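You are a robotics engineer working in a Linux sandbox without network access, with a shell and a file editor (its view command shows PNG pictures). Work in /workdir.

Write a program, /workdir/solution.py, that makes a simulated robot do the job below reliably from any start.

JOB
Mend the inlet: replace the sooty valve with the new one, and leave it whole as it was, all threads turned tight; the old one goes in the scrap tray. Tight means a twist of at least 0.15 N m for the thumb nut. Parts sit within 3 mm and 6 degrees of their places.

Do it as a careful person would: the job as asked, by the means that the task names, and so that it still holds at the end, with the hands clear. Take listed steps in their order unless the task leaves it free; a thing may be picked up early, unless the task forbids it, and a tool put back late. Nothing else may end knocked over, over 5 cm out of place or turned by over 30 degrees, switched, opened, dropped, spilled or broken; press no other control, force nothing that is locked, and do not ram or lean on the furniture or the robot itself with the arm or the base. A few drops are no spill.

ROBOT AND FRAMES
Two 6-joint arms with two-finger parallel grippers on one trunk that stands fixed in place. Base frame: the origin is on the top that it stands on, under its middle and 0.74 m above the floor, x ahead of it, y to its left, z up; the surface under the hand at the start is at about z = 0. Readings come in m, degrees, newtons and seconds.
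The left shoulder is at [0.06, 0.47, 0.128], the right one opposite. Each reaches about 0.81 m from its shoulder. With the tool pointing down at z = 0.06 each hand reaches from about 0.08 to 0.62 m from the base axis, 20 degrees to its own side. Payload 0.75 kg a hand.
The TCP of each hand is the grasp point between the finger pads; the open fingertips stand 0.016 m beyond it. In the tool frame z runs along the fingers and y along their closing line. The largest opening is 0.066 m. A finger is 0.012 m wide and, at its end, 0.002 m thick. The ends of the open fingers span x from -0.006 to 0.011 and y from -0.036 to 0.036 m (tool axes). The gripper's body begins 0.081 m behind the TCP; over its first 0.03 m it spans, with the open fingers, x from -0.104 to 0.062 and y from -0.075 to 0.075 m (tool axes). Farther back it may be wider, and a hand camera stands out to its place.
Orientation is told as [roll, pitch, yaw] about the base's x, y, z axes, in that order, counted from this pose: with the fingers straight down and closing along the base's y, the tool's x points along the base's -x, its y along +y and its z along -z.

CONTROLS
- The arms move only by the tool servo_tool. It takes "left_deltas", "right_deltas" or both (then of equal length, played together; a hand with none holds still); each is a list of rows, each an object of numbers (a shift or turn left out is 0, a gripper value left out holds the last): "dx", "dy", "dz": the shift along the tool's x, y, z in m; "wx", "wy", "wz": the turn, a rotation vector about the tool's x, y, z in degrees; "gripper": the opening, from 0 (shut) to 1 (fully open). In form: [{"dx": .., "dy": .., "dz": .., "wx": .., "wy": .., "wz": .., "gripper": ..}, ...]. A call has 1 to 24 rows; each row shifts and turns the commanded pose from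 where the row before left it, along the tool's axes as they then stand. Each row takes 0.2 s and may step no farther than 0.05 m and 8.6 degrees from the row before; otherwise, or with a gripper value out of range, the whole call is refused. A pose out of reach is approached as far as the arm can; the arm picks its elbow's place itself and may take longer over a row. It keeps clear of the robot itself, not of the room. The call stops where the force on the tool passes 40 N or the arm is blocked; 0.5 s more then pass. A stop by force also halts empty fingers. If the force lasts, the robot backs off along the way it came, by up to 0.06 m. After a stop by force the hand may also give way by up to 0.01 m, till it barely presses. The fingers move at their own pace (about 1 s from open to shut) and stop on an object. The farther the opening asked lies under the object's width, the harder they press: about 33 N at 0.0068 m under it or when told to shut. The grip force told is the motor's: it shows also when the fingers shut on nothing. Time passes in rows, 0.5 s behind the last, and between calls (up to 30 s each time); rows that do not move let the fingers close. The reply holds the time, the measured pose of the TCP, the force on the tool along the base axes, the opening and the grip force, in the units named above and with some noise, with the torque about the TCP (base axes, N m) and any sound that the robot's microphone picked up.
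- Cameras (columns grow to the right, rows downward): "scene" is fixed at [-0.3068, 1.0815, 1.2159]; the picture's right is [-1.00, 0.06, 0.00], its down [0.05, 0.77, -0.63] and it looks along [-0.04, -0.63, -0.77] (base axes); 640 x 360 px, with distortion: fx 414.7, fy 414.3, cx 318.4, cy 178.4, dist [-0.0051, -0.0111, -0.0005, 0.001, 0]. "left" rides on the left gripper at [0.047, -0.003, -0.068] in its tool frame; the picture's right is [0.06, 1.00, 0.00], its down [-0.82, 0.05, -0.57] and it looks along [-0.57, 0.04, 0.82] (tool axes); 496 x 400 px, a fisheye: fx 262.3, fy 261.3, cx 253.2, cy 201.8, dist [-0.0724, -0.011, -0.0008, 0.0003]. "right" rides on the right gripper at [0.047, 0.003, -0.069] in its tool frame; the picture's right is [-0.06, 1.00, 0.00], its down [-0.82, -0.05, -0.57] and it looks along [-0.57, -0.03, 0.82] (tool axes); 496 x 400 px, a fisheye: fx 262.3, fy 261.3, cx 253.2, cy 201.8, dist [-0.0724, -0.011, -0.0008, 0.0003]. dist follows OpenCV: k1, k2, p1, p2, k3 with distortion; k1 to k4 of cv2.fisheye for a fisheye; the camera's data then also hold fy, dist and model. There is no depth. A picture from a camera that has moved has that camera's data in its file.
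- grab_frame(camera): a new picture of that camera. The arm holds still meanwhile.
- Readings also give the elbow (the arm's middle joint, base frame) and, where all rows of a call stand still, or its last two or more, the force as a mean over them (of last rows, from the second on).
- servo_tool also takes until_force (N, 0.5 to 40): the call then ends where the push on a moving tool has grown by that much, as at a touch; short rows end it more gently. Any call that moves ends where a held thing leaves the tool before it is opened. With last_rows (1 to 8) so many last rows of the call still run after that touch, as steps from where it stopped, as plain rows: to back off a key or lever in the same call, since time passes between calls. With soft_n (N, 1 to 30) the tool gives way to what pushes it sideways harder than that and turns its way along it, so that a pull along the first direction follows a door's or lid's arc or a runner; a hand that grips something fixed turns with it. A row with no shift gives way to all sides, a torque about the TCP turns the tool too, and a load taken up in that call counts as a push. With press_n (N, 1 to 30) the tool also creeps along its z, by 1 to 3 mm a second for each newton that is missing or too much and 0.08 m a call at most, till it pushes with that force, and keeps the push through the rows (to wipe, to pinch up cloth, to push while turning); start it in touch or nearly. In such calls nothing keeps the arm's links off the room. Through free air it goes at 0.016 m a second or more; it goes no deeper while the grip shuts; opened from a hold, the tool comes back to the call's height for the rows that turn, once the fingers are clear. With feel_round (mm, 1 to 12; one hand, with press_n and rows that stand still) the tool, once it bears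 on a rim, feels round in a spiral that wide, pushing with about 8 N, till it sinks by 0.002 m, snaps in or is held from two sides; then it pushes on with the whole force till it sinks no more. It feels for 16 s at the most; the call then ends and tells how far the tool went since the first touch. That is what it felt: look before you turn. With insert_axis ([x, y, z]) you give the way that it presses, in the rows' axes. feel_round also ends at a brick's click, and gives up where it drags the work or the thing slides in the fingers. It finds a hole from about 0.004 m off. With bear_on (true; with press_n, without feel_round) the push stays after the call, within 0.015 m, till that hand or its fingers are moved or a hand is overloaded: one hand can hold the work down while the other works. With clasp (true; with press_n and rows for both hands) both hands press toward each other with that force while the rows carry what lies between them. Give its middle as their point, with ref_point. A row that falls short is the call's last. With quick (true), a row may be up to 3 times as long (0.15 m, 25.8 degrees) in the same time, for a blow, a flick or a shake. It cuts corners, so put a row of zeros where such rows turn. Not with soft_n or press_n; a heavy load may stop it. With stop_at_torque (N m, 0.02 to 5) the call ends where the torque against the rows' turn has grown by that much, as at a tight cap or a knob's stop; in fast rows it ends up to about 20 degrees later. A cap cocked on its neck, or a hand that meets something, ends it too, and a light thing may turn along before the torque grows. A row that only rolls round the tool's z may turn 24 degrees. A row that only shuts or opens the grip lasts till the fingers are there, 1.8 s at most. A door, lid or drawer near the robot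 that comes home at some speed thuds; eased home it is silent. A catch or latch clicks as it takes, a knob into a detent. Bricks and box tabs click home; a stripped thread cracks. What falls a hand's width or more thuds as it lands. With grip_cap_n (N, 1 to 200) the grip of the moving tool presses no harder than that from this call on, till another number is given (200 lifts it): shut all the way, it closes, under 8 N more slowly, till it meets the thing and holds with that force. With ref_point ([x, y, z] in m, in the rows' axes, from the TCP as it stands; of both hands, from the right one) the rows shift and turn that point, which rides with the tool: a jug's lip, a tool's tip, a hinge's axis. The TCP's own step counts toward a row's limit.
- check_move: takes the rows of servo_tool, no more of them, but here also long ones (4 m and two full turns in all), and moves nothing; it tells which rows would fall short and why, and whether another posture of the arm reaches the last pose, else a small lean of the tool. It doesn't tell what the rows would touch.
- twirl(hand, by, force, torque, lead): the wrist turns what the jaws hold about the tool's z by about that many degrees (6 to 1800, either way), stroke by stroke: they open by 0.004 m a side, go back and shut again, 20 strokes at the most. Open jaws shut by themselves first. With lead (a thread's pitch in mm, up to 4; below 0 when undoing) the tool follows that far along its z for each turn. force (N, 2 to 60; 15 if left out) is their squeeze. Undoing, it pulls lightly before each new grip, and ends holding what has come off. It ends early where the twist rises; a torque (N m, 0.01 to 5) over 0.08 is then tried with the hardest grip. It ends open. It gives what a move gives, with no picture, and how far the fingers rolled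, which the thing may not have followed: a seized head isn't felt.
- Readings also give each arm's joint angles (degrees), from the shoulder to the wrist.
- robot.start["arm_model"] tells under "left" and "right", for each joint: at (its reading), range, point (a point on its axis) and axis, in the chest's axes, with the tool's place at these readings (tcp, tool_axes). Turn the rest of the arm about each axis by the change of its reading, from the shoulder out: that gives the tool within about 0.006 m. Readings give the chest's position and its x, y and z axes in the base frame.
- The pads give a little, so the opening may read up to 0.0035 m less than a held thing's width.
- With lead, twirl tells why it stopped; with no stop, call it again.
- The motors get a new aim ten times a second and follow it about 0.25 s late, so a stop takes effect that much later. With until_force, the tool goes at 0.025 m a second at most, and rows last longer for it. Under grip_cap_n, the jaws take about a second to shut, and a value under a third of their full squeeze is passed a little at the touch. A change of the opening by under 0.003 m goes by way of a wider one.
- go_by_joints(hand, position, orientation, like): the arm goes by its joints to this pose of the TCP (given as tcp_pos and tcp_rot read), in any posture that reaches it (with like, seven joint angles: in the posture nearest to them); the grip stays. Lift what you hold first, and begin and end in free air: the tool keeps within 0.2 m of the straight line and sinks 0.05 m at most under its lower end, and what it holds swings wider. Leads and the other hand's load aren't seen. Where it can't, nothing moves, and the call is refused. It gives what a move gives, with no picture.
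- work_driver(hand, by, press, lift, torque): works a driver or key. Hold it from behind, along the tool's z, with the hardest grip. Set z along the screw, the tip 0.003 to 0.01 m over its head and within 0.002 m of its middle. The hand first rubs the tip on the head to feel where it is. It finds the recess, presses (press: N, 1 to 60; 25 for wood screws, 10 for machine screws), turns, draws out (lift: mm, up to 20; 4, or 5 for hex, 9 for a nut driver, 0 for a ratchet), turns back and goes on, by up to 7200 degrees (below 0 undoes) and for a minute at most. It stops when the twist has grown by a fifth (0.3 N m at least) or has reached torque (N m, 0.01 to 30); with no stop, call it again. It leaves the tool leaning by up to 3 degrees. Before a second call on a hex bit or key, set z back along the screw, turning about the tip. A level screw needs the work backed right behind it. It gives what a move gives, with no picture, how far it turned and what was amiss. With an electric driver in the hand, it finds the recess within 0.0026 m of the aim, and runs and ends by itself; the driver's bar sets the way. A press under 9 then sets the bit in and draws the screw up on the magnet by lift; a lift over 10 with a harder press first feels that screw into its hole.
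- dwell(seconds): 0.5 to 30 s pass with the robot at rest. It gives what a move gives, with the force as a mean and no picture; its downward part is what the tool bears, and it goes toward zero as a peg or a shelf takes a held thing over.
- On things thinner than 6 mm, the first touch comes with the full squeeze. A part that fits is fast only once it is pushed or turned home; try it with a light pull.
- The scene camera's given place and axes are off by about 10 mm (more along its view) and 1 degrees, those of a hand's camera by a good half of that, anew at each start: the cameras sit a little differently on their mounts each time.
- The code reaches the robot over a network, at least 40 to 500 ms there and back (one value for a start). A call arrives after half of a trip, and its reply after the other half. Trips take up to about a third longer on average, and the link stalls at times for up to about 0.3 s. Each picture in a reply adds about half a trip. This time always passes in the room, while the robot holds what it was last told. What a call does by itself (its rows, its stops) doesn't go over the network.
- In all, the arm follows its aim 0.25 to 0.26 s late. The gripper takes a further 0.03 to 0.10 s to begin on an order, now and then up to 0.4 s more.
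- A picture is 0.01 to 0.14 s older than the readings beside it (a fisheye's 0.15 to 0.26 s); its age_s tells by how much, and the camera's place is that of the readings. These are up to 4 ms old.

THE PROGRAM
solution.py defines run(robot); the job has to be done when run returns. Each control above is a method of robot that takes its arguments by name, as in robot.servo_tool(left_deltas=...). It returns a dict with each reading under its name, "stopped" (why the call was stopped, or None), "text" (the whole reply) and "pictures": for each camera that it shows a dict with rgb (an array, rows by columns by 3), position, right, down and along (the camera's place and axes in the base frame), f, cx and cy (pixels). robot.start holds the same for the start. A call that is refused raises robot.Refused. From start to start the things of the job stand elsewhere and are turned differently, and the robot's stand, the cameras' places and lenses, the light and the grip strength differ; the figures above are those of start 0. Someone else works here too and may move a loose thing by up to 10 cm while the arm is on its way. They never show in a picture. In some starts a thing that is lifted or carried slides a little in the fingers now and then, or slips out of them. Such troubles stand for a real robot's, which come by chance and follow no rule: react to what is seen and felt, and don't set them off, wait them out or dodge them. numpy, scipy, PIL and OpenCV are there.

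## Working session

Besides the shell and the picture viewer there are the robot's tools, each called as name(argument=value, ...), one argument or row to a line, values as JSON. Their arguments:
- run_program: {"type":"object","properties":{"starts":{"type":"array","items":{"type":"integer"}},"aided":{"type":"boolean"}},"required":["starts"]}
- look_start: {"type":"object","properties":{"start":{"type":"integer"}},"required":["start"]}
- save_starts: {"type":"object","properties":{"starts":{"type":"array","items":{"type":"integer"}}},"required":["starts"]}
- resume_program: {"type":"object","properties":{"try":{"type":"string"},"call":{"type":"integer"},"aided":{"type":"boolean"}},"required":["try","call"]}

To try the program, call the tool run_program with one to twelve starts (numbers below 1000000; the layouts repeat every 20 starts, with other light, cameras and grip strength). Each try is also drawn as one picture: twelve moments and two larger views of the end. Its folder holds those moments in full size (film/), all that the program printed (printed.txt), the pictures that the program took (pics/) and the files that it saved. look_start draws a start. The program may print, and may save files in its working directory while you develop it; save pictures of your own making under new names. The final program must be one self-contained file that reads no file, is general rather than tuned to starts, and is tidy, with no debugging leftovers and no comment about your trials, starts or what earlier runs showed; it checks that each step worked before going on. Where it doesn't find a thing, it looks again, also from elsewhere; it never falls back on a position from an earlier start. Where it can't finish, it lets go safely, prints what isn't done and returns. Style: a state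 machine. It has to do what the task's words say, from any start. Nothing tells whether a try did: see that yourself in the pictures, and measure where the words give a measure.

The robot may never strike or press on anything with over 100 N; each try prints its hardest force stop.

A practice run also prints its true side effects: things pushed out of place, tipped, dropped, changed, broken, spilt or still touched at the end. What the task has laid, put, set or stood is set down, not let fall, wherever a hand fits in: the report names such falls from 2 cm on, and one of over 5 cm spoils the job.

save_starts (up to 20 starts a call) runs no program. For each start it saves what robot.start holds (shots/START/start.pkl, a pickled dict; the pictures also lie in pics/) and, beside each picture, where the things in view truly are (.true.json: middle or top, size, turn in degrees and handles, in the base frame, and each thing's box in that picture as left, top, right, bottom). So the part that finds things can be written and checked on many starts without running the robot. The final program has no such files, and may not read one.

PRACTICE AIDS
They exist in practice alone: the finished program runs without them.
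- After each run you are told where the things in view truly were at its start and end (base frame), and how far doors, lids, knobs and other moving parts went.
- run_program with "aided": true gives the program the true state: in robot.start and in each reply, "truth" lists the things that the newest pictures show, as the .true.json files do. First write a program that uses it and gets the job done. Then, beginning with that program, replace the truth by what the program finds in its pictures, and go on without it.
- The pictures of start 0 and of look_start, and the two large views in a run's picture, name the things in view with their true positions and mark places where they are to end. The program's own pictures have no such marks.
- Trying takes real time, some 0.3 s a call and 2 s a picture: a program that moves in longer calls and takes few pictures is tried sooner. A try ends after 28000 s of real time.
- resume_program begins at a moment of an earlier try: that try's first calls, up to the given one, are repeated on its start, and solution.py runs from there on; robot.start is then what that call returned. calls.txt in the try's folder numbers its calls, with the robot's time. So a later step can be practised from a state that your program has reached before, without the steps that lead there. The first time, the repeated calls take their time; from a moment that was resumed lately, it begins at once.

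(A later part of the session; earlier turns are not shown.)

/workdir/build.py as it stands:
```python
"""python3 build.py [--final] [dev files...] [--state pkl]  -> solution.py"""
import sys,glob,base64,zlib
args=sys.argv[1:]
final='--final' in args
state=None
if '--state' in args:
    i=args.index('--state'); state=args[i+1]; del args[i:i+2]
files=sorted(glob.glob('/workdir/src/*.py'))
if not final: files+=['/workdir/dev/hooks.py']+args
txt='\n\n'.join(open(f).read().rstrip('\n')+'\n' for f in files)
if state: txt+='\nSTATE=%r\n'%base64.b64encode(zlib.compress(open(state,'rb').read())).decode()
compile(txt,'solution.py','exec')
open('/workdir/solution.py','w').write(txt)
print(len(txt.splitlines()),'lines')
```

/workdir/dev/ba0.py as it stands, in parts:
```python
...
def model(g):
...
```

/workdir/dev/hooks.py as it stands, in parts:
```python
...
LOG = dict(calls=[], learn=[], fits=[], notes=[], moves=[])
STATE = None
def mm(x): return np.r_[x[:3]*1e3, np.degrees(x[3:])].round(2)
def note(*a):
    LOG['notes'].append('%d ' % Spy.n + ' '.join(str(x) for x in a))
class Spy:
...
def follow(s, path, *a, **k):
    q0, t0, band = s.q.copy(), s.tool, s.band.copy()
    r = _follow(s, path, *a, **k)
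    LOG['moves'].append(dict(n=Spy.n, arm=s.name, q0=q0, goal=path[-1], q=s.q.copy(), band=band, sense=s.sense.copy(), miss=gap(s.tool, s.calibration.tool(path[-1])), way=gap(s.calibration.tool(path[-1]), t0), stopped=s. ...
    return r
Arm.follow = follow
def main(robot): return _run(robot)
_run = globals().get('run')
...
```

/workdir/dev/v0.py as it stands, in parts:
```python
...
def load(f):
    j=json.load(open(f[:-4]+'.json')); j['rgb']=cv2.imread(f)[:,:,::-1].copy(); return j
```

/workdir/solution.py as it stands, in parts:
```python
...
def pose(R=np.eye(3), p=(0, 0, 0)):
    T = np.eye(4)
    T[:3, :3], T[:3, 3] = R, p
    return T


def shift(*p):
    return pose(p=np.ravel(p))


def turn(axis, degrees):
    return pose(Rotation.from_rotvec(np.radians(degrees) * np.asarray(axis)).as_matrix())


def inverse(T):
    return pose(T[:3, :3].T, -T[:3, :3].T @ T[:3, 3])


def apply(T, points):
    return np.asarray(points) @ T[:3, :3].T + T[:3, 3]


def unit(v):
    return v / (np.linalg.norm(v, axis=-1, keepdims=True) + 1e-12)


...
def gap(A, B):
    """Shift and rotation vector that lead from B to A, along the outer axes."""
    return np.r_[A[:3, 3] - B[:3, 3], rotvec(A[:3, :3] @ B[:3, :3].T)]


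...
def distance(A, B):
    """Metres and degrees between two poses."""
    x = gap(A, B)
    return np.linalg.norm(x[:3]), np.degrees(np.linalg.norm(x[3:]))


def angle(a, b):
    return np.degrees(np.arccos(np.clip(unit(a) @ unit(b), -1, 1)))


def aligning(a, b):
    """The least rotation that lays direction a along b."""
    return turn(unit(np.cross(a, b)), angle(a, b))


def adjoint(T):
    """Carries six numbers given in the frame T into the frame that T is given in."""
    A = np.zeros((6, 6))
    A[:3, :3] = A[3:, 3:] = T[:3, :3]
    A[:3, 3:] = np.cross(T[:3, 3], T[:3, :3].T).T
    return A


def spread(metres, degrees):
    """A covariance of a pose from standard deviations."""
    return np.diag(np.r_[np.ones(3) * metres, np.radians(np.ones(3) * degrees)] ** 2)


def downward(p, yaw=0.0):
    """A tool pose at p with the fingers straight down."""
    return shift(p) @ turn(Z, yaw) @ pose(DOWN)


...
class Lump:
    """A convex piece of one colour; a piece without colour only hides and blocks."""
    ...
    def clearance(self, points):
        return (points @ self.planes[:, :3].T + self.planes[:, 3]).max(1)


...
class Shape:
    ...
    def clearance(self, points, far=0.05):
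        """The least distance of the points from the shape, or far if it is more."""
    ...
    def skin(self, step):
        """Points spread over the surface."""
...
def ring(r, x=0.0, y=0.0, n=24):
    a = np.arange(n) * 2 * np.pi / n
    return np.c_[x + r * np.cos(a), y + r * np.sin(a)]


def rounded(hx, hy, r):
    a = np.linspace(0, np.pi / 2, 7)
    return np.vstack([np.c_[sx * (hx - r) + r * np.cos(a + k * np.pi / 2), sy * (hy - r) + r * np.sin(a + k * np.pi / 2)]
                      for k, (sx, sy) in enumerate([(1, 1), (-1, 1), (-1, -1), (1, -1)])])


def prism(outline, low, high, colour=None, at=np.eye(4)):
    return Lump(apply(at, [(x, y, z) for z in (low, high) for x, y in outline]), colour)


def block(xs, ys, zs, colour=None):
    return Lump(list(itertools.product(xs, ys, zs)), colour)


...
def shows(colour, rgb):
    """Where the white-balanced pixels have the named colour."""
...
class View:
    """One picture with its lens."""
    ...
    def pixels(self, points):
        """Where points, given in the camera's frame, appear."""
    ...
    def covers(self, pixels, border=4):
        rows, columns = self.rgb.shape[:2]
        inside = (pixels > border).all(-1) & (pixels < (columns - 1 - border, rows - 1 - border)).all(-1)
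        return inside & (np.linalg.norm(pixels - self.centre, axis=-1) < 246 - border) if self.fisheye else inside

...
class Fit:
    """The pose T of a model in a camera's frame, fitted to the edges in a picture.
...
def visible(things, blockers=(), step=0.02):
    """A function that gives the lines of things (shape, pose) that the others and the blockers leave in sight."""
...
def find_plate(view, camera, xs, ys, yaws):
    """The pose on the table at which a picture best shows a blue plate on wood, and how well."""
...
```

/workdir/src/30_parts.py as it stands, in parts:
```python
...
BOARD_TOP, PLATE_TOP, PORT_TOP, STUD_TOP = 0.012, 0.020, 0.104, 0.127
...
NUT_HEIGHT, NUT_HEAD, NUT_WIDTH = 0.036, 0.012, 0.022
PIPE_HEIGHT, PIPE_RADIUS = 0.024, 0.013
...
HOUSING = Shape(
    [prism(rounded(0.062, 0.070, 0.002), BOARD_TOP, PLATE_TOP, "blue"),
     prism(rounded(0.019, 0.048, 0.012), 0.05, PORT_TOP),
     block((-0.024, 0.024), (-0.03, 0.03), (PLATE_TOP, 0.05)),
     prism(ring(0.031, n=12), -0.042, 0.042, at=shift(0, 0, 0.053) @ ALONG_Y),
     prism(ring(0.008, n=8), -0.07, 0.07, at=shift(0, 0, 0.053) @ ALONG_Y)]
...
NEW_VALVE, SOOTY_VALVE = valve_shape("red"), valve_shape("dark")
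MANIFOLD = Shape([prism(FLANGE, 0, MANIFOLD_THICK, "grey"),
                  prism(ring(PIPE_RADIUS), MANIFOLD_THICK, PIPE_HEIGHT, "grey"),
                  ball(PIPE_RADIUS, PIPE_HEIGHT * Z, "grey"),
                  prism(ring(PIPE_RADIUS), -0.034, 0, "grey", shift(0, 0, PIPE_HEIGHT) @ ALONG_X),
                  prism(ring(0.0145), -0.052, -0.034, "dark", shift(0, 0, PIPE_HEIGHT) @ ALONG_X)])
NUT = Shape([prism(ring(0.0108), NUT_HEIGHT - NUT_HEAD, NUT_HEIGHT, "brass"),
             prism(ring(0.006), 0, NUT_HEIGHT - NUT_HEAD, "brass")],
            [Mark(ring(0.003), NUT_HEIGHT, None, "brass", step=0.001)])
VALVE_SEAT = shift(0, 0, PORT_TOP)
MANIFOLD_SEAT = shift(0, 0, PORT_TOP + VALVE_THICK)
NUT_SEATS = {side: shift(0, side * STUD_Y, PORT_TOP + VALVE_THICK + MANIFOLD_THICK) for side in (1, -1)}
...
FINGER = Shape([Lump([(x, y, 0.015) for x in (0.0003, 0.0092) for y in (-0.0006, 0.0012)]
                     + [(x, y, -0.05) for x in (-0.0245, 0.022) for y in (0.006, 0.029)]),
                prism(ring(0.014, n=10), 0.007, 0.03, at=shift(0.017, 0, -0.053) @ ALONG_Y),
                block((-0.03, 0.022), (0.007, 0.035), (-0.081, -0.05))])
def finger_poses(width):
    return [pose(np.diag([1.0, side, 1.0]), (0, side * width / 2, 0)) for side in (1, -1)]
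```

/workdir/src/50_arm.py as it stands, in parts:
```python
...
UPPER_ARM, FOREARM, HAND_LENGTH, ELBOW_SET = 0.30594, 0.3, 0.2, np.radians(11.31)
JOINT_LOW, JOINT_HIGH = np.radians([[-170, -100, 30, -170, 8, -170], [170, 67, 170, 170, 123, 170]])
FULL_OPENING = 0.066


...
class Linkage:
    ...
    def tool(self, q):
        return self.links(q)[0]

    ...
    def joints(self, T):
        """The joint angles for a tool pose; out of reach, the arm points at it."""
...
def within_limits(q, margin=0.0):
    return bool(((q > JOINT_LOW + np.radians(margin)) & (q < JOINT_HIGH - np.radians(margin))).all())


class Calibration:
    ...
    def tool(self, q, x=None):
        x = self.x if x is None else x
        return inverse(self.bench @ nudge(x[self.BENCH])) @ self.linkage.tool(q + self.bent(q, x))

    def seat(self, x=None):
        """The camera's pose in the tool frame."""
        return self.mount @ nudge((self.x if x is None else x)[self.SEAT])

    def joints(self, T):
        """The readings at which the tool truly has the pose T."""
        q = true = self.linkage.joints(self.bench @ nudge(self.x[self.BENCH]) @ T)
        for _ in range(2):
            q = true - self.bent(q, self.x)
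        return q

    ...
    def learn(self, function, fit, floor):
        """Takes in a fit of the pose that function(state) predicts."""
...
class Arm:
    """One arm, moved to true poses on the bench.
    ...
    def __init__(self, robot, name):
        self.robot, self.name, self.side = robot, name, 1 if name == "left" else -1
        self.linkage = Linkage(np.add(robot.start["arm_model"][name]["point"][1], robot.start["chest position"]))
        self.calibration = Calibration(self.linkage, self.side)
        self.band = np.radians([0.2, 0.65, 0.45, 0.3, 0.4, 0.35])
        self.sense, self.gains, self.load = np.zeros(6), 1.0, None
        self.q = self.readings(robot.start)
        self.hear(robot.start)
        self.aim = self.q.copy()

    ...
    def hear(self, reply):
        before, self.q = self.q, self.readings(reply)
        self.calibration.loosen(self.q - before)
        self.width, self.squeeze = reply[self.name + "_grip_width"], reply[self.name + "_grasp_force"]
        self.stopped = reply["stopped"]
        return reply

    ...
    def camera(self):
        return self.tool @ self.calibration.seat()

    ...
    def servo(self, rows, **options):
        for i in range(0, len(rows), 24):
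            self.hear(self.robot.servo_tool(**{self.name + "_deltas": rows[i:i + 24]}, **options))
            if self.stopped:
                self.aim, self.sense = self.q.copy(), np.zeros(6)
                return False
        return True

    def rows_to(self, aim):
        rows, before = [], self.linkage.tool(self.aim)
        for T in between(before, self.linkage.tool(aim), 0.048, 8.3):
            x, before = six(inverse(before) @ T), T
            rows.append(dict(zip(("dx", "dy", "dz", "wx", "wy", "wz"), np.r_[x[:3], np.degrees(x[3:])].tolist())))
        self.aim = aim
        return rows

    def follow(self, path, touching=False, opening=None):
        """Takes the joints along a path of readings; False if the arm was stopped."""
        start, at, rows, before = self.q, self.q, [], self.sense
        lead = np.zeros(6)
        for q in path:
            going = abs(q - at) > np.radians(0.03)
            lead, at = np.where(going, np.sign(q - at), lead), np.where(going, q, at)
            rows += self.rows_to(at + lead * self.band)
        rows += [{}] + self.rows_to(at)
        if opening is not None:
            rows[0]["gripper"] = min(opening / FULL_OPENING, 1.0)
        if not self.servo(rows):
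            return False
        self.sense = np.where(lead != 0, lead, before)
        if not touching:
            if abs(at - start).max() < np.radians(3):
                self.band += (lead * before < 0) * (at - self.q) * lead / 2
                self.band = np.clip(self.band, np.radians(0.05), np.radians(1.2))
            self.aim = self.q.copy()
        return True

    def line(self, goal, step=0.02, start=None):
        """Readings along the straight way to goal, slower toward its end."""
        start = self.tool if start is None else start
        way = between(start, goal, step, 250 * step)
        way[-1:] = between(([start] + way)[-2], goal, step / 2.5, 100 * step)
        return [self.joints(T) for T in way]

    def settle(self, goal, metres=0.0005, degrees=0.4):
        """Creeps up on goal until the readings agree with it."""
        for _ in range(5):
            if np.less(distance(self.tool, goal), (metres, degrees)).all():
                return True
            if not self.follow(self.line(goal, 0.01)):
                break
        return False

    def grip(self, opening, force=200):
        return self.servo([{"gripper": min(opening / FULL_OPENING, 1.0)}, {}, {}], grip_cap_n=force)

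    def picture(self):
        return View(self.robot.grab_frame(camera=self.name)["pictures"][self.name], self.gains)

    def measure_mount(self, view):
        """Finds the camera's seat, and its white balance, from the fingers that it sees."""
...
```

View /workdir/tmp/m.png

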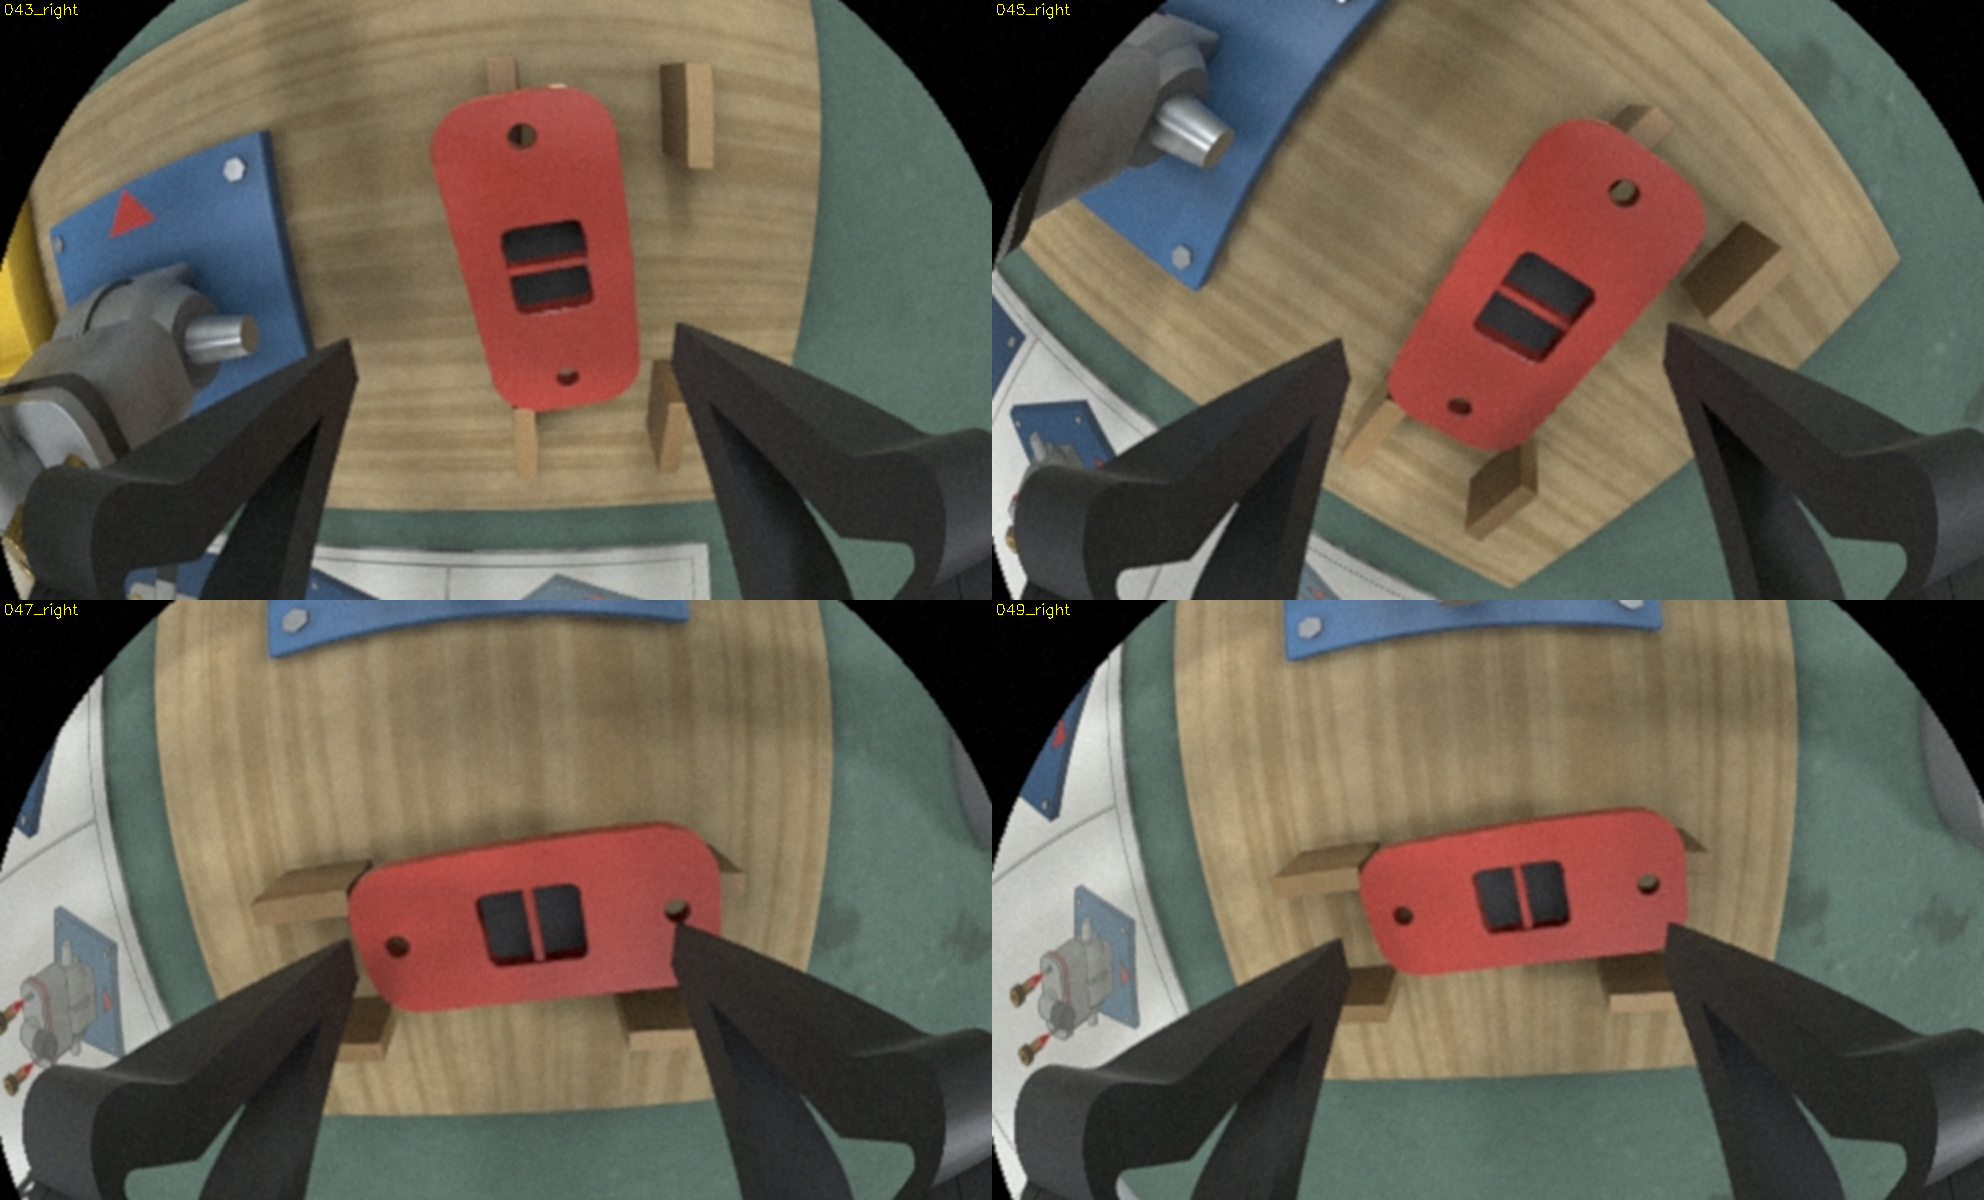

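```bash
cd /workdir && python3 - <<'EOF'
s=open('src/50_arm.py').read()
s=s.replace("[[-170, -100, 30, -170, 8, -170], [170, 67, 170, 170, 123, 170]]","[[-170, -100, 24, -170, 8, -170], [170, 67, 170, 170, 123, 170]]")
s=s.replace('''FULL_OPENING = 0.066
''','''FRICTION_BAND = np.radians([0.12, 0.62, 0.25, 0.15, 0.2, 0.15])
FULL_OPENING = 0.066
''')
s=s.replace('''        self.band = np.radians([0.2, 0.65, 0.45, 0.3, 0.4, 0.35])
        self.sense, self.gains, self.load = np.zeros(6), 1.0, None
''','''        self.gains, self.load = 1.0, None
''')
s=s.replace("self.aim, self.sense = self.q.copy(), np.zeros(6)","self.aim = self.q")
a=s.index('    def follow(self'); b=s.index('    def line(self')
s=s[:a]+'''    def follow(self, path, touching=False, opening=None):
        """Takes the joints along a path of readings; False if the arm was stopped."""
        start, at, rows, lead = self.q, self.q, [], np.zeros(6)
        for q in path:
            going = abs(q - at) > np.radians(0.04)
            lead, at = np.where(going, np.sign(q - at), lead), np.where(going, q, at)
            rows += self.rows_to(at + lead * FRICTION_BAND)
        rows += [{}] + self.rows_to(at)
        if opening is not None:
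            rows[0]["gripper"] = min(opening / FULL_OPENING, 1.0)
        if not self.servo(rows):
            return False
        if not touching:
            trust = 0.8 if abs(at - start).max() > np.radians(8) else 0.45
            self.aim = self.aim + trust * abs(lead) * (self.q - self.aim)
        return True

'''+s[b:]
a=s.index('    def settle(self'); b=s.index('    def grip(self')
s=s[:a]+'''    def settle(self, goal, within=0.0008, point=np.zeros(3), tries=4):
        """Creeps up on goal until a point of the tool lies over its place."""
        for _ in range(tries):
            miss = apply(self.tool, point) - apply(goal, point)
            if np.linalg.norm(miss * (1, 1, 0.5)) < within and distance(self.tool, goal)[1] < 0.7:
                return
            self.follow(self.line(goal, 0.01))

    def twirl(self, **options):
        reply = self.hear(self.robot.twirl(hand=self.name, **options))
        self.aim = self.q
        return reply

'''+s[b:]
open('src/50_arm.py','w').write(s)

s=open('src/30_parts.py').read()
s+='''

# Hand and wrist behind the fingers, with a margin.
HAND = Shape([block((-0.109, 0.067), (-0.08, 0.08), (-0.14, -0.076)),
              block((0.025, 0.07), (-0.025, 0.025), (-0.08, -0.058)),
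              prism(ring(0.06, n=8), -0.25, -0.14)])
HAND_SKIN, FINGER_SKIN = HAND.skin(0.014), np.vstack([FINGER.skin(0.006), FINGER.lumps[0].corners])

BOARD, TRAY, RESTS = (0.12, 0.26), (-0.05, -0.175, 0.016), [(0.055, 0.18), (-0.055, 0.18)]
GROUND = Shape([block((-0.6, 0.6), (-0.8, 0.8), (-0.1, 0)), prism(rounded(*BOARD, 0.002), 0, BOARD_TOP)])
FITTINGS = Shape(
    [block((x - 0.015, x + 0.015), (y + side - 0.003, y + side + 0.003), (0, 0.042)) for x, y in RESTS for side in (-0.02, 0.02)]
    + [block(TRAY[0] + np.array(xs), TRAY[1] + np.array(ys), (0, 0.042)) for side in (-1, 1)
       for xs, ys in (((side * 0.05, side * 0.056), (-0.076, 0.076)), ((-0.056, 0.056), (side * 0.07, side * 0.076)))])
LEAFLET = Shape([Lump([(x, y, z) for y in (-0.32, 0.32) for x, z in ((0.132, 0), (0.265, 0.27), (0.4, 0.27), (0.4, 0))])])
MAST = Shape([prism(ring(0.048, n=10), 0, 0.08), prism(ring(0.035, n=10), 0, 0.8)])


def ground_height(p):
    """The height of what a loose thing lies on at p."""
    for middle, half, z in ((TRAY[:2], (0.052, 0.072), TRAY[2]), ((0, 0), (0.062, 0.07), PLATE_TOP), ((0, 0), BOARD, BOARD_TOP)):
        if (abs(p[:2] - middle) < half).all():
            return z
    return 0.0


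class Grasp:
    """A way to hold a part: the point of the pads given by pad lies on contact."""

    def __init__(self, contact, approach, closing, pad, width, opening, cost=0.0, fitting=True):
        R = np.array([np.cross(closing, approach), closing, approach]).T
        self.T = pose(R, np.asarray(contact) - R @ pad)
        self.width, self.opening, self.cost, self.fitting = width, opening, cost, fitting


def leaning(axis, degrees):
    return turn(axis, degrees)[:3, :3] @ -Z


VALVE_GRASPS = [Grasp((0, y, 0.0035), leaning(X, lean), side * X, (0.004, 0, 0.008), 0.046, 0.06, abs(lean) / 20 + abs(y) * 60)
                for y in (0, -0.012, 0.012) for lean in (0, -12, 12, -22, 22, -32, 32) for side in (1, -1)]
MANIFOLD_GRASPS = [Grasp((-0.008, 0, PIPE_HEIGHT), leaning(Y, lean), side * Y, (0.003, 0, 0.003), 0.026, 0.042, abs(lean) / 10)
                   for lean in (0, -15, 15) for side in (1, -1)]
NUT_GRASPS = [Grasp((0, 0, 0.03), -Z, Y, (0, 0, 0.001), NUT_WIDTH, 0.036)]


class Part:
    """A loose part: where it is on the bench or in a hand, and how it can be held and can lie."""

    def __init__(self, name, shape, colour, grasps, symmetry, lying, seat, seated=True):
        self.name, self.shape, self.colour, self.grasps, self.lying = name, shape, colour, grasps, lying
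        self.twins = [turn(Z, 360 * k / symmetry) for k in range(symmetry)]
        self.skin = shape.skin(0.006)
        self.seat, self.seated, self.T = seat, seated, seat if seated else None
        self.arm = self.held = self.grasp = None

    @property
    def place(self):
        return self.arm.tool @ self.held if self.arm else self.T

    def resting(self, R, p, height=None):
        """The pose turned by R in which the part rests on the ground at p."""
        corners = apply(R, self.shape.corners)
        middle = (corners.min(0) + corners.max(0)) / 2
        return shift(*(np.asarray(p)[:2] - middle[:2]), (ground_height(p) if height is None else height) - corners[:, 2].min()) @ R
'''
open('src/30_parts.py','w').write(s)
EOF
cat > src/45_search.py <<'EOF'
def blobs(view, colour, hidden):
    """Filled outlines of the patches of a colour, the largest first."""
    mask = (shows(colour, cv2.GaussianBlur(view.rgb, (0, 0), 0.8)) & ~hidden).astype(np.uint8)
    mask = cv2.morphologyEx(cv2.morphologyEx(mask, cv2.MORPH_CLOSE, np.ones((3, 3))), cv2.MORPH_OPEN, np.ones((3, 3)))
    outlines = sorted(cv2.findContours(mask, cv2.RETR_EXTERNAL, cv2.CHAIN_APPROX_SIMPLE)[0], key=cv2.contourArea)
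    return [cv2.drawContours(np.zeros_like(mask), [c], 0, 1, -1) for c in outlines[:-9:-1] if cv2.contourArea(c) > 60]


def silhouette(view, lumps, T):
    """The pixels that lumps at the pose T in the camera's frame cover."""
    mask = np.zeros(view.rgb.shape[:2], np.uint8)
    for lump in lumps:
        points = apply(T, lump.corners)
        if points[:, 2].min() > 0.005:
            cv2.fillConvexPoly(mask, cv2.convexHull(np.round(view.pixels(points) * 8).astype(np.int32)), 1, shift=3)
    return mask


def centroid(mask):
    m = cv2.moments(mask, True)
    return np.array([m["m10"], m["m01"]]) / max(m["m00"], 1)


def guesses(view, camera, part, blob, seen):
    """Resting poses of a part, with how well each would explain a blob, the best first."""
    def beneath(pixel, z):
        ray = camera[:3, :3] @ view.ray(pixel)
        return camera[:3, 3] + ray * (z - camera[2, 3]) / min(ray[2], -0.05)

    lumps, back, middle = [lump for lump in part.shape.lumps if lump.colour == part.colour], inverse(camera), centroid(blob)
    spot, found = beneath(middle, 0.03), []
    for R, yaw in itertools.product(part.lying, range(0, 360, 15)):
        if yaw * len(part.twins) >= 360 and abs(R[2, 2]) > 0.999:
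            continue
        T = part.resting(turn(Z, yaw) @ R, spot)
        z = apply(T, lumps[0].middle)[2]
        mask = silhouette(view, lumps, back @ T) & seen
        if 0.3 < mask.sum() / blob.sum() < 3:
            T = shift(beneath(middle, z) - beneath(centroid(mask), z)) @ T
            mask = silhouette(view, lumps, back @ T) & seen
            found.append(((mask & blob).sum() / (mask | blob).sum(), T))
    return sorted(found, key=lambda guess: -guess[0])
EOF
cat > src/60_bench.py <<'EOF'
# ------------------------------------------------------------------ seeing and moving on the bench

class Trouble(Exception):
    """A step did not work."""


def around(point, covariance):
    """A covariance of a pose that is meant about a point of the model."""
    A = adjoint(shift(point))
    return A @ covariance @ A.T


class Bench:
    """What is known of the bench and the parts, and how the arms look at it and move over it."""

    def __init__(self, robot):
        self.arms = [Arm(robot, name) for name in ("left", "right")]
        rolls = [turn(Y, roll) for roll in (0, 25, 51, 80, 110, 145, 180)]
        self.old = Part("sooty valve", SOOTY_VALVE, "dark", VALVE_GRASPS, 2, rolls, VALVE_SEAT)
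        self.new = Part("new valve", NEW_VALVE, "red", VALVE_GRASPS, 2, rolls, VALVE_SEAT, seated=False)
        self.manifold = Part("manifold", MANIFOLD, "grey", MANIFOLD_GRASPS, 1, [np.eye(4)], MANIFOLD_SEAT)
        self.nuts = [Part(name + " nut", NUT, "brass", NUT_GRASPS, 12, [turn(Y, a) for a in (0, 78, 90, 180)], NUT_SEATS[side])
                     for name, side in (("left", 1), ("right", -1))]
        self.parts = [self.old, self.new, self.manifold, *self.nuts]

    def placed(self, but=()):
        return [(part.shape, part.place) for part in self.parts if part not in but and part.place is not None]

    def fingers(self, arm):
        return [(FINGER, arm.tool @ F) for F in finger_poses(arm.width)]

    # ---- seeing

    def look(self, arm, view=None):
        """Takes a picture and corrects the arm's calibration by what it shows of the housing."""
        view, calibration = view or arm.picture(), arm.calibration

        def bench(x):
            return inverse(calibration.tool(arm.q, x) @ calibration.seat(x))

        seated = [part for part in self.parts if part.seated]
        lines = visible([(HOUSING, np.eye(4))] + [(part.shape, part.T) for part in seated],
                        self.fingers(arm) + self.placed(seated))
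        floor = around(0.1 * Z, spread(0.00025, 0.12))
        prior, doubt = bench(calibration.x), calibration.doubt(bench) + 9 * floor
        metres = np.sqrt(np.diag(around(-0.1 * Z, doubt))[:3].max())
        fit = Fit(view, lines, prior, doubt, np.clip(800 * metres / np.linalg.norm(apply(prior, 0.12 * Z)), 6, 30))
        view.anchored = fit.good >= 25 and fit.share > 0.3
        if view.anchored:
            calibration.learn(bench, fit, floor)
        return view

    def fit_part(self, arm, view, part, T, doubt, reach):
        """Fits a part, expected at T, to a picture."""
        others = [(shape, inverse(T) @ place) for shape, place in
                  [(HOUSING, np.eye(4))] + self.fingers(arm) + self.placed([part])]
        fit = Fit(view, visible([(part.shape, np.eye(4))], others), inverse(arm.camera) @ T, doubt, reach)
        fit.place, fit.sound = arm.camera @ fit.T, fit.good >= 20 and fit.share > 0.55
        return fit

    def locate(self, arm, view, part):
        """Finds a part that lies on the bench, where it was or anywhere else in the picture."""
        doubt = around(part.skin.mean(0), spread(0.004, 5))
        fits = [self.fit_part(arm, view, part, part.T, doubt, 14)] if part.T is not None else []
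        if not fits or not fits[0].sound or fits[0].share < 0.75:
            rows, columns = view.rgb.shape[:2]
            hidden = ~view.covers(np.stack(np.meshgrid(np.arange(columns), np.arange(rows)), -1))
            for shape, T in [(HOUSING, np.eye(4))] + self.fingers(arm) + self.placed([part]):
                hidden |= silhouette(view, [lump for lump in shape.lumps if lump.colour != "blue"], inverse(arm.camera) @ T) > 0
            for blob in blobs(view, part.colour, hidden):
                for overlap, T in guesses(view, arm.camera, part, blob, (~hidden).astype(np.uint8))[:6]:
                    if overlap > 0.5 and T[0, 3] < BOARD[0] + 0.02:
                        fits.append(self.fit_part(arm, view, part, T, doubt * 4, 10))
        fits = [fit for fit in fits if fit.sound]
        if fits:
            part.T = max(fits, key=lambda fit: fit.score * fit.share).place
        return bool(fits)

    def check_hold(self, arm, view):
        """Measures how the held part sits in the fingers."""
        part = arm.load
        in_tool = np.diag(np.r_[0.002, 0.0006, 0.003, np.radians([1.5, 6, 1.5])] ** 2)
        A = adjoint(inverse(part.held))
        fit = self.fit_part(arm, view, part, part.place, A @ in_tool @ A.T, 12)
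        if not fit.sound:
            raise Trouble(f"the {part.name} is not seen in the fingers")
        part.held = inverse(arm.tool) @ fit.place

    # ---- moving

    def obstacles(self, arm, but=()):
        """Shapes with the motions that take the bench's points into their frames."""
        things = [(shape, np.eye(4)) for shape in (HOUSING, GROUND, FITTINGS, LEAFLET)] + self.placed([arm.load, *but])
        return [(shape, inverse(T)) for shape, T in things] + [(MAST, arm.calibration.bench)]

    def room(self, obstacles, tool, opening, load=None):
        """The least distance from the obstacles that the hand, and what it holds, has at a pose."""
        points = [HAND_SKIN] + [apply(F, FINGER_SKIN) for F in finger_poses(opening)]
        points = apply(tool, np.vstack(points + ([apply(load.held, load.skin)] if load else [])))
        return min(shape.clearance(apply(back, points), 0.02) for shape, back in obstacles)

    def reachable(self, arm, T):
        """T, drawn toward the shoulder if it is out of reach."""
        inward = unit((apply(inverse(arm.calibration.bench), arm.linkage.shoulder) - T[:3, 3]) * (1, 1, 0))
        for back in np.arange(0, 0.15, 0.004):
            q = arm.joints(shift(back * inward) @ T)
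            if q[2] > JOINT_LOW[2] + np.radians(3) and q[4] < JOINT_HIGH[4] - np.radians(0.5):
                return shift(back * inward) @ T
        return T

    def travel(self, arm, goal, opening=None):
        """Goes to goal by the lowest way that is clear."""
        obstacles, width = self.obstacles(arm), max(arm.width, opening or 0)
        ends = [arm.tool, goal]
        at_ends = [self.room(obstacles, T, width, arm.load) for T in ends]
        for height in (0, 0.09, 0.13, 0.17, 0.2, 0.23, 0.27):
            a, b = (self.reachable(arm, shift(0, 0, height - T[2, 3]) @ T) if T[2, 3] < height - 0.003 else T for T in ends)
            up, down = arm.line(a) if a is not ends[0] else [], arm.line(goal, start=b) if b is not goal else []
            first, last = arm.joints(a), arm.joints(b)
            n = int(max(distance(a, b)[0] / 0.025, np.degrees(abs(last - first).max()) / 5)) + 2
            across = [first + (last - first) * (1 - np.cos(np.pi * k / n)) / 2 for k in range(1, n + 1)]
            path = up + across + down
            if all(within_limits(q, -2) for q in path) and all(self.clear(arm, obstacles, q, width, ends, at_ends) for q in path):
                if not arm.follow(path, opening=opening):
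                    raise Trouble(f"the {arm.name} arm was stopped on its way: {arm.stopped}")
                return
        raise Trouble(f"the {arm.name} arm finds no clear way")

    def clear(self, arm, obstacles, q, width, ends, at_ends):
        """Whether a pose on the way has room: much of it, or near an end about as much as that has."""
        T = arm.calibration.tool(q)
        need = min([0.012] + [room - 0.001 + 0.2 * np.linalg.norm((T - end)[:2, 3]) for end, room in zip(ends, at_ends)])
        return self.room(obstacles, T, width, arm.load) > need

    def home(self, arm):
        return inverse(arm.calibration.bench) @ downward((0.22, 0.42 * arm.side, 0.28))

    def take_turn(self, arm):
        """Sends the other arm out of the way."""
        for other in self.arms:
            if other is not arm and distance(other.tool, self.home(other))[0] > 0.05:
                self.travel(other, self.home(other))
EOF
cat > src/70_job.py <<'EOF'
# ------------------------------------------------------------------ handling the parts

class Hands(Bench):
    """Picking parts up, setting them down and fitting them."""

    def ease(self, arm, T, lift=0.0):
        """The cost of working at the tool pose T, or None if the arm cannot."""
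        q = arm.joints(T)
        if not (within_limits(q, 1) and within_limits(arm.joints(shift(0, 0, lift) @ T))):
            return None
        q = np.degrees(q)
        return max(0, 60 - q[2]) / 12 + max(0, abs(q[5]) - 110) / 30 + abs(q[5]) / 400 + max(0, 35 - q[4]) / 10 + max(0, abs(q[3]) - 70) / 40

    def plan(self, part, places, lift=0.0, fitting=False):
        """The best arm, grasp and place, with the tool's poses there, for taking a part to one of the places."""
        best = None
        for arm in self.arms:
            obstacles = self.obstacles(arm, [part])

            def options(grasp, places, lift):
                costs = [(cost, self.ease(arm, T @ twin @ grasp.T, lift), T @ twin) for cost, T in places for twin in part.twins]
                least = None
                for cost, T in sorted(((a + b, T) for a, b, T in costs if b is not None), key=lambda option: option[0]):
                    if least and cost > least[0]:
                        break
                    room = min(self.room(obstacles, T @ grasp.T @ shift(0, 0, -back), grasp.opening) for back in (0, 0.02))
                    cost += max(0, 0.006 - room) * 400
                    if room > 0.001 and (not least or cost < least[0]):
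                        least = cost, T
                return least

            for grasp in sorted(part.grasps, key=lambda grasp: grasp.cost):
                if (fitting and not grasp.fitting) or (best and grasp.cost > best[0]):
                    continue
                source = options(grasp, [(0, part.T)], 0.03 if part.seated and part not in self.nuts else 0.012)
                target = source and options(grasp, places, lift)
                if target and (not best or grasp.cost + source[0] + target[0] < best[0]):
                    best = grasp.cost + source[0] + target[0], arm, grasp, source[1], target[1]
        return best and best[1:]

    def parking(self, part):
        """Free places on the mat, with their costs."""
        places = []
        for x, y in itertools.product((-0.165, -0.22), np.arange(-0.28, 0.29, 0.035)):
            T = part.resting(turn(Z, 0), (x, y))
            apart = [np.linalg.norm((other.T - T)[:2, 3]) for other in self.parts if other is not part and other.T is not None]
            to_new = np.linalg.norm((self.new.T - T)[:2, 3]) if self.new.T is not None else 1
            from_mast = np.linalg.norm(apply(self.arms[0].calibration.bench @ T, np.zeros(3))[:2])
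            if min(apart) > 0.095 and from_mast > 0.13:
                places.append((4 * np.hypot(x, y) + 12 * max(0, 0.25 - to_new), T))
        return places

    def approach(self, arm, part, grasp):
        """Brings the open fingers round a part, looking at it on the way."""
        self.take_turn(arm)
        self.travel(arm, self.reachable(arm, part.T @ grasp.T @ shift(0, 0, -0.04)), grasp.opening)
        view, expected = self.look(arm), part.T
        if not part.seated:
            if not self.locate(arm, view, part):
                part.T = None
                raise Trouble(f"the {part.name} is not where it was")
            part.T = min((part.T @ twin for twin in part.twins), key=lambda T: distance(T, expected)[1])
            if not np.less(distance(part.T, expected), (0.012, 20)).all():
                raise Trouble(f"the {part.name} has moved")
        goal = part.T @ grasp.T
        arm.follow(arm.line(self.reachable(arm, goal @ shift(0, 0, -0.022))))
        arm.follow(arm.line(goal, 0.008))
        arm.settle(goal, 0.001)

    def close(self, arm, part, grasp):
        arm.grip(0, 15)
        if not -0.004 < arm.width - grasp.width < 0.003:
            arm.grip(grasp.opening)
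            raise Trouble(f"the fingers did not close on the {part.name} as they should")
        arm.grip(0, 35)
        self.hold(arm, part, grasp)

    def hold(self, arm, part, grasp):
        held = inverse(arm.tool) @ part.T
        part.held = shift(0, -apply(held, grasp.T[:3, 3])[1], 0) @ held
        part.arm, part.grasp, part.seated, arm.load = arm, grasp, False, part

    def lift(self, arm, height):
        arm.follow(arm.line(shift(0, 0, min(height, 0.03)) @ arm.tool, 0.006))
        if height > 0.03:
            arm.follow(arm.line(self.reachable(arm, shift(0, 0, height - 0.03) @ arm.tool)))
        self.check_hold(arm, self.look(arm))

    def tool_for(self, part, T):
        return T @ inverse(part.held)

    def hover(self, arm, place, height):
        """Brings the held part over its place and measures it there."""
        part = arm.load
        self.travel(arm, self.tool_for(part, shift(0, 0, height) @ place))
        self.check_hold(arm, self.look(arm))

    def release(self, arm):
        part = arm.load
        part.T = part.place
        arm.grip(min(part.grasp.width + 0.008, part.grasp.opening))
        part.arm = arm.load = None
        arm.aim = arm.q + np.clip(arm.aim - arm.q, -FRICTION_BAND, FRICTION_BAND)
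        arm.follow(arm.line(self.reachable(arm, arm.tool @ shift(0, 0, -0.04)), 0.008))

    def set_down(self, arm, place):
        part = arm.load
        self.hover(arm, place, 0.02)
        goal = self.tool_for(part, place)
        arm.follow(arm.line(shift(0, 0, 0.005) @ goal, 0.008))
        arm.settle(shift(0, 0, 0.005) @ goal, 0.0015)
        arm.follow(arm.line(shift(0, 0, -0.003) @ goal, 0.003), touching=True)
        note('set down', part.name, mm(gap(part.place, place)))
        self.release(arm)
        part.T = shift(0, 0, place[2, 3] - part.T[2, 3]) @ part.T
        if not self.locate(arm, self.look(arm), part):
            part.T = None
            raise Trouble(f"the {part.name} is not seen where it was set down")
        note('lies', part.name, mm(gap(part.T, place)))


# ------------------------------------------------------------------ the job

class Job(Hands):
    def survey(self):
        robot = self.arms[0].robot
        views = [View(robot.start["pictures"][arm.name]) for arm in self.arms]
        for arm, view in zip(self.arms, views):
            arm.measure_mount(view)
        score, bench = max((find_plate(view, arm.camera, (0.15, 0.42), (-0.15, 0.1), (0,)) for arm, view in zip(self.arms, views)),
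                           key=lambda found: found[0])
        for arm in self.arms:
            arm.calibration.bench = bench
        for arm in sorted(self.arms, key=lambda arm: -abs(arm.tool[1, 3])):
            self.travel(arm, self.home(arm))
        for arm in self.arms[::-1]:
            self.take_turn(arm)
            for p, yaw in (((0.02, 0.06 * arm.side, 0.24), 0), ((0, 0.06 * arm.side, 0.2), -70 * arm.side)):
                self.travel(arm, self.reachable(arm, downward(p, yaw)))
                view = self.look(arm)
                if not view.anchored:
                    raise Trouble("the housing is not seen")
        self.travel(arm, downward((0, 0.17, 0.23)))
        note('new', self.locate(arm, self.look(arm), self.new), self.new.T)
        return "unscrew"

    def unscrew(self):
        nut = next(nut for nut in self.nuts if nut.seated)
        arm, grasp, nut.T, place = self.plan(nut, self.parking(nut))
        self.approach(arm, nut, grasp)
        nut.seated = False
        for _ in range(5):
            reply = arm.twirl(by=-1500, lead=-1.0)
            note(reply['text'].split('chest axes')[-1][50:], arm.width, arm.squeeze, mm(gap(arm.tool, nut.T @ grasp.T))[:3])
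            nut.T = shift(0, 0, min(nut.T[2, 3] + 1500 / 360 / 1000, STUD_TOP) - nut.T[2, 3]) @ nut.T
            view = self.look(arm)
            fit = self.fit_part(arm, view, nut, nut.T, np.diag(np.r_[0.0005, 0.0005, 0.004, np.radians([1, 1, 1])] ** 2), 10)
            note('nut', fit.good, fit.sought, mm(gap(fit.place, nut.seat)))
            nut.T = shift(0, 0, fit.place[2, 3] - nut.T[2, 3]) @ nut.T
            if arm.squeeze > 3:
                break
            nut.T = self.upright(nut.T, arm.tool @ inverse(grasp.T))
            arm.settle(nut.T @ grasp.T, 0.001)
        nut.T = self.upright(nut.T, arm.tool @ inverse(grasp.T))
        arm.grip(0, 35)
        self.hold(arm, nut, grasp)
        self.lift(arm, 0.015)
        self.set_down(arm, place)
        return "unscrew" if any(nut.seated for nut in self.nuts) else "lift_manifold"

    def upright(self, T, like):
        return shift(T[:3, 3]) @ aligning(like[:3, 2], Z) @ pose(like[:3, :3])

    def lift_manifold(self):
        part = self.manifold
        arm, grasp, part.T, place = self.plan(part, self.parking(part))
        self.approach(arm, part, grasp)
        self.close(arm, part, grasp)
        self.lift(arm, 0.03)
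        self.set_down(arm, place)
        return "scrap_old"

    def scrap_old(self):
        part = self.old
        arm, grasp, part.T, place = self.plan(part, [(0, part.resting(np.eye(4), TRAY))])
        self.approach(arm, part, grasp)
        self.close(arm, part, grasp)
        self.lift(arm, 0.04)
        self.set_down(arm, place)
        return "end"


def run(robot):
    job, state = Job(robot), "survey"
    while state != "end":
        state = getattr(job, state)()
EOF
python3 - <<'EOF'
s=open('/workdir/dev/hooks.py').read()
s=s.replace("q0, t0, band = s.q.copy(), s.tool, s.band.copy()","q0, t0 = s.q.copy(), s.tool").replace(" band=band, sense=s.sense.copy(),","")
s=s.replace("def main(robot): return _run(robot)",'''def _wrap(name):
    f = getattr(Job, name)
    def g(s):
        note('==', name)
        robot = s.arms[0].robot
        for a in s.arms: a.robot = None
        open('state_%03d.pkl' % Spy.n, 'wb').write(dumps((name, Spy.n, s)))
        for a in s.arms: a.robot = robot
        return f(s)
    setattr(Job, name, g)
import io
class _P(pickle.Pickler):
    def persistent_id(s, o):
        return _NAMES.get(id(o))
class _U(pickle.Unpickler):
    def persistent_load(s, n): return globals()[n]
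_NAMES = {id(v): k for k, v in list(globals().items()) if isinstance(v, Shape) or (isinstance(v, type) and v.__module__ == Job.__module__) or k.endswith('_GRASPS')}
def dumps(o):
    b = io.BytesIO(); _P(b).dump(o); return b.getvalue()
def loads(b): return _U(io.BytesIO(b)).load()
for _n in [n for n, f in vars(Job).items() if callable(f) and f.__code__.co_argcount == 1 and not n.startswith('_')]: _wrap(_n)
_look = Bench.look
def look(s, arm, view=None):
    t0 = arm.tool; v = _look(s, arm, view); f = LOG['fits'][-1]
    note('look', arm.name[0], '%d/%d' % (f['good'], f['sought']), 'corr', mm(gap(arm.tool, t0)), 'at', arm.tool[:3, 3].round(3)); return v
Bench.look = look
_fp = Bench.fit_part
def fit_part(s, arm, view, part, T, *a, **k):
    f = _fp(s, arm, view, part, T, *a, **k)
    note('  fit', part.name, '%d/%d' % (f.good, f.sought), 'moved', mm(gap(f.place, T)), 'tilt %.0f' % angle(f.place[:3, 2], Z)); return f
Bench.fit_part = fit_part
def resume(robot):
    name, Spy.n, job = loads(zlib.decompress(base64.b64decode(STATE)))
    for a in job.arms: a.robot = robot
    return job, name
def main(robot):
    if not STATE: return _run(robot)
    job, state = resume(robot)
    while state != "end": state = getattr(job, state)()''')
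open('/workdir/dev/hooks.py','w').write(s)
EOF
cd /workdir && python3 build.py && python3 -c "
import time;t=time.time();exec(open('solution.py').read());print(time.time()-t,len(HAND_SKIN),len(FINGER_SKIN))"
```

```text
1236 lines
0.7196304798126221 892 454
```

run_program(
  starts=[0],
  aided=true,
)

```text
start 0: the program ran to its end; ended at 32 s after 13 calls; force stops 0; side effects: none; picture: runs/007_start0/film.png
truly, at the start (base frame, m): new valve middle [0.248, 0.078, 0.03], turned -173.0 degrees; inlet manifold middle [0.245, -0.08, 0.13], turned -90.0 degrees; thumb nut middle [0.26, -0.042, 0.135], turned -90.0 degrees; thumb nut middle [0.26, -0.118, 0.135], turned -90.0 degrees; sooty valve middle [0.26, -0.08, 0.094], turned -90.0 degrees; scrap tray top [0.21, -0.255, 0.016], turned -90.0 degrees; scrap tray middle [0.21, -0.255, 0.027], turned -90.0 degrees; inlet housing middle [0.26, -0.08, 0.07], turned -90.0 degrees; reed valve board middle [0.26, -0.08, 0.021], turned -90.0 degrees; reed valve leaflet middle [0.517, -0.046, 0.133], turned -91.0 degrees; workshop manual middle [0.505, -0.48, 0.009], turned -84.0 degrees
truly, at the end (base frame, m): new valve middle [0.248, 0.078, 0.03], turned -173.0 degrees; inlet manifold middle [0.245, -0.08, 0.13], turned -90.0 degrees; thumb nut middle [0.26, -0.042, 0.135], turned -90.0 degrees; thumb nut middle [0.26, -0.118, 0.135], turned -90.0 degrees; sooty valve middle [0.26, -0.08, 0.094], turned -90.0 degrees; scrap tray top [0.21, -0.255, 0.016], turned -90.0 degrees; inlet housing middle [0.26, -0.08, 0.07], turned -90.0 degrees; reed valve board middle [0.26, -0.08, 0.021], turned -90.0 degrees; scrap tray middle [0.21, -0.255, 0.027], turned -90.0 degrees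; reed valve leaflet middle [0.517, -0.046, 0.133], turned -91.0 degrees; workshop manual middle [0.505, -0.48, 0.009], turned -84.0 degrees
Traceback (most recent call last):
  File "solution.py", line 1232, in run
    try: main(Spy(robot))
         ~~~~^^^^^^^^^^^^
  File "solution.py", line 1226, in main
    if not STATE: return _run(robot)
                         ~~~~^^^^^^^
  File "solution.py", line 1144, in run
    state = getattr(job, state)()
  File "solution.py", line 1198, in g
    return f(s)
  File "solution.py", line 1097, in unscrew
    arm, grasp, nut.T, place = self.plan(nut, self.parking(nut))
                                              ~~~~~~~~~~~~^^^^^
  File "solution.py", line 993, in parking
    T = part.resting(turn(Z, 0), (x, y))
  File "solution.py", line 342, in resting
    return shift(*(np.asarray(p)[:2] - middle[:2]), (ground_height(p) if height is None else height) - corners[:, 2].min()) @ R
                                                     ~~~~~~~~~~~~~^^^
  File "solution.py", line 299, in ground_height
    if (abs(p[:2] - middle) < half).all():
            ~~~~~~^~~~~~~~
TypeError: unsupported operand type(s) for -: 'tuple' and 'tuple'

calls 13 pics 5 cpu 4
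```

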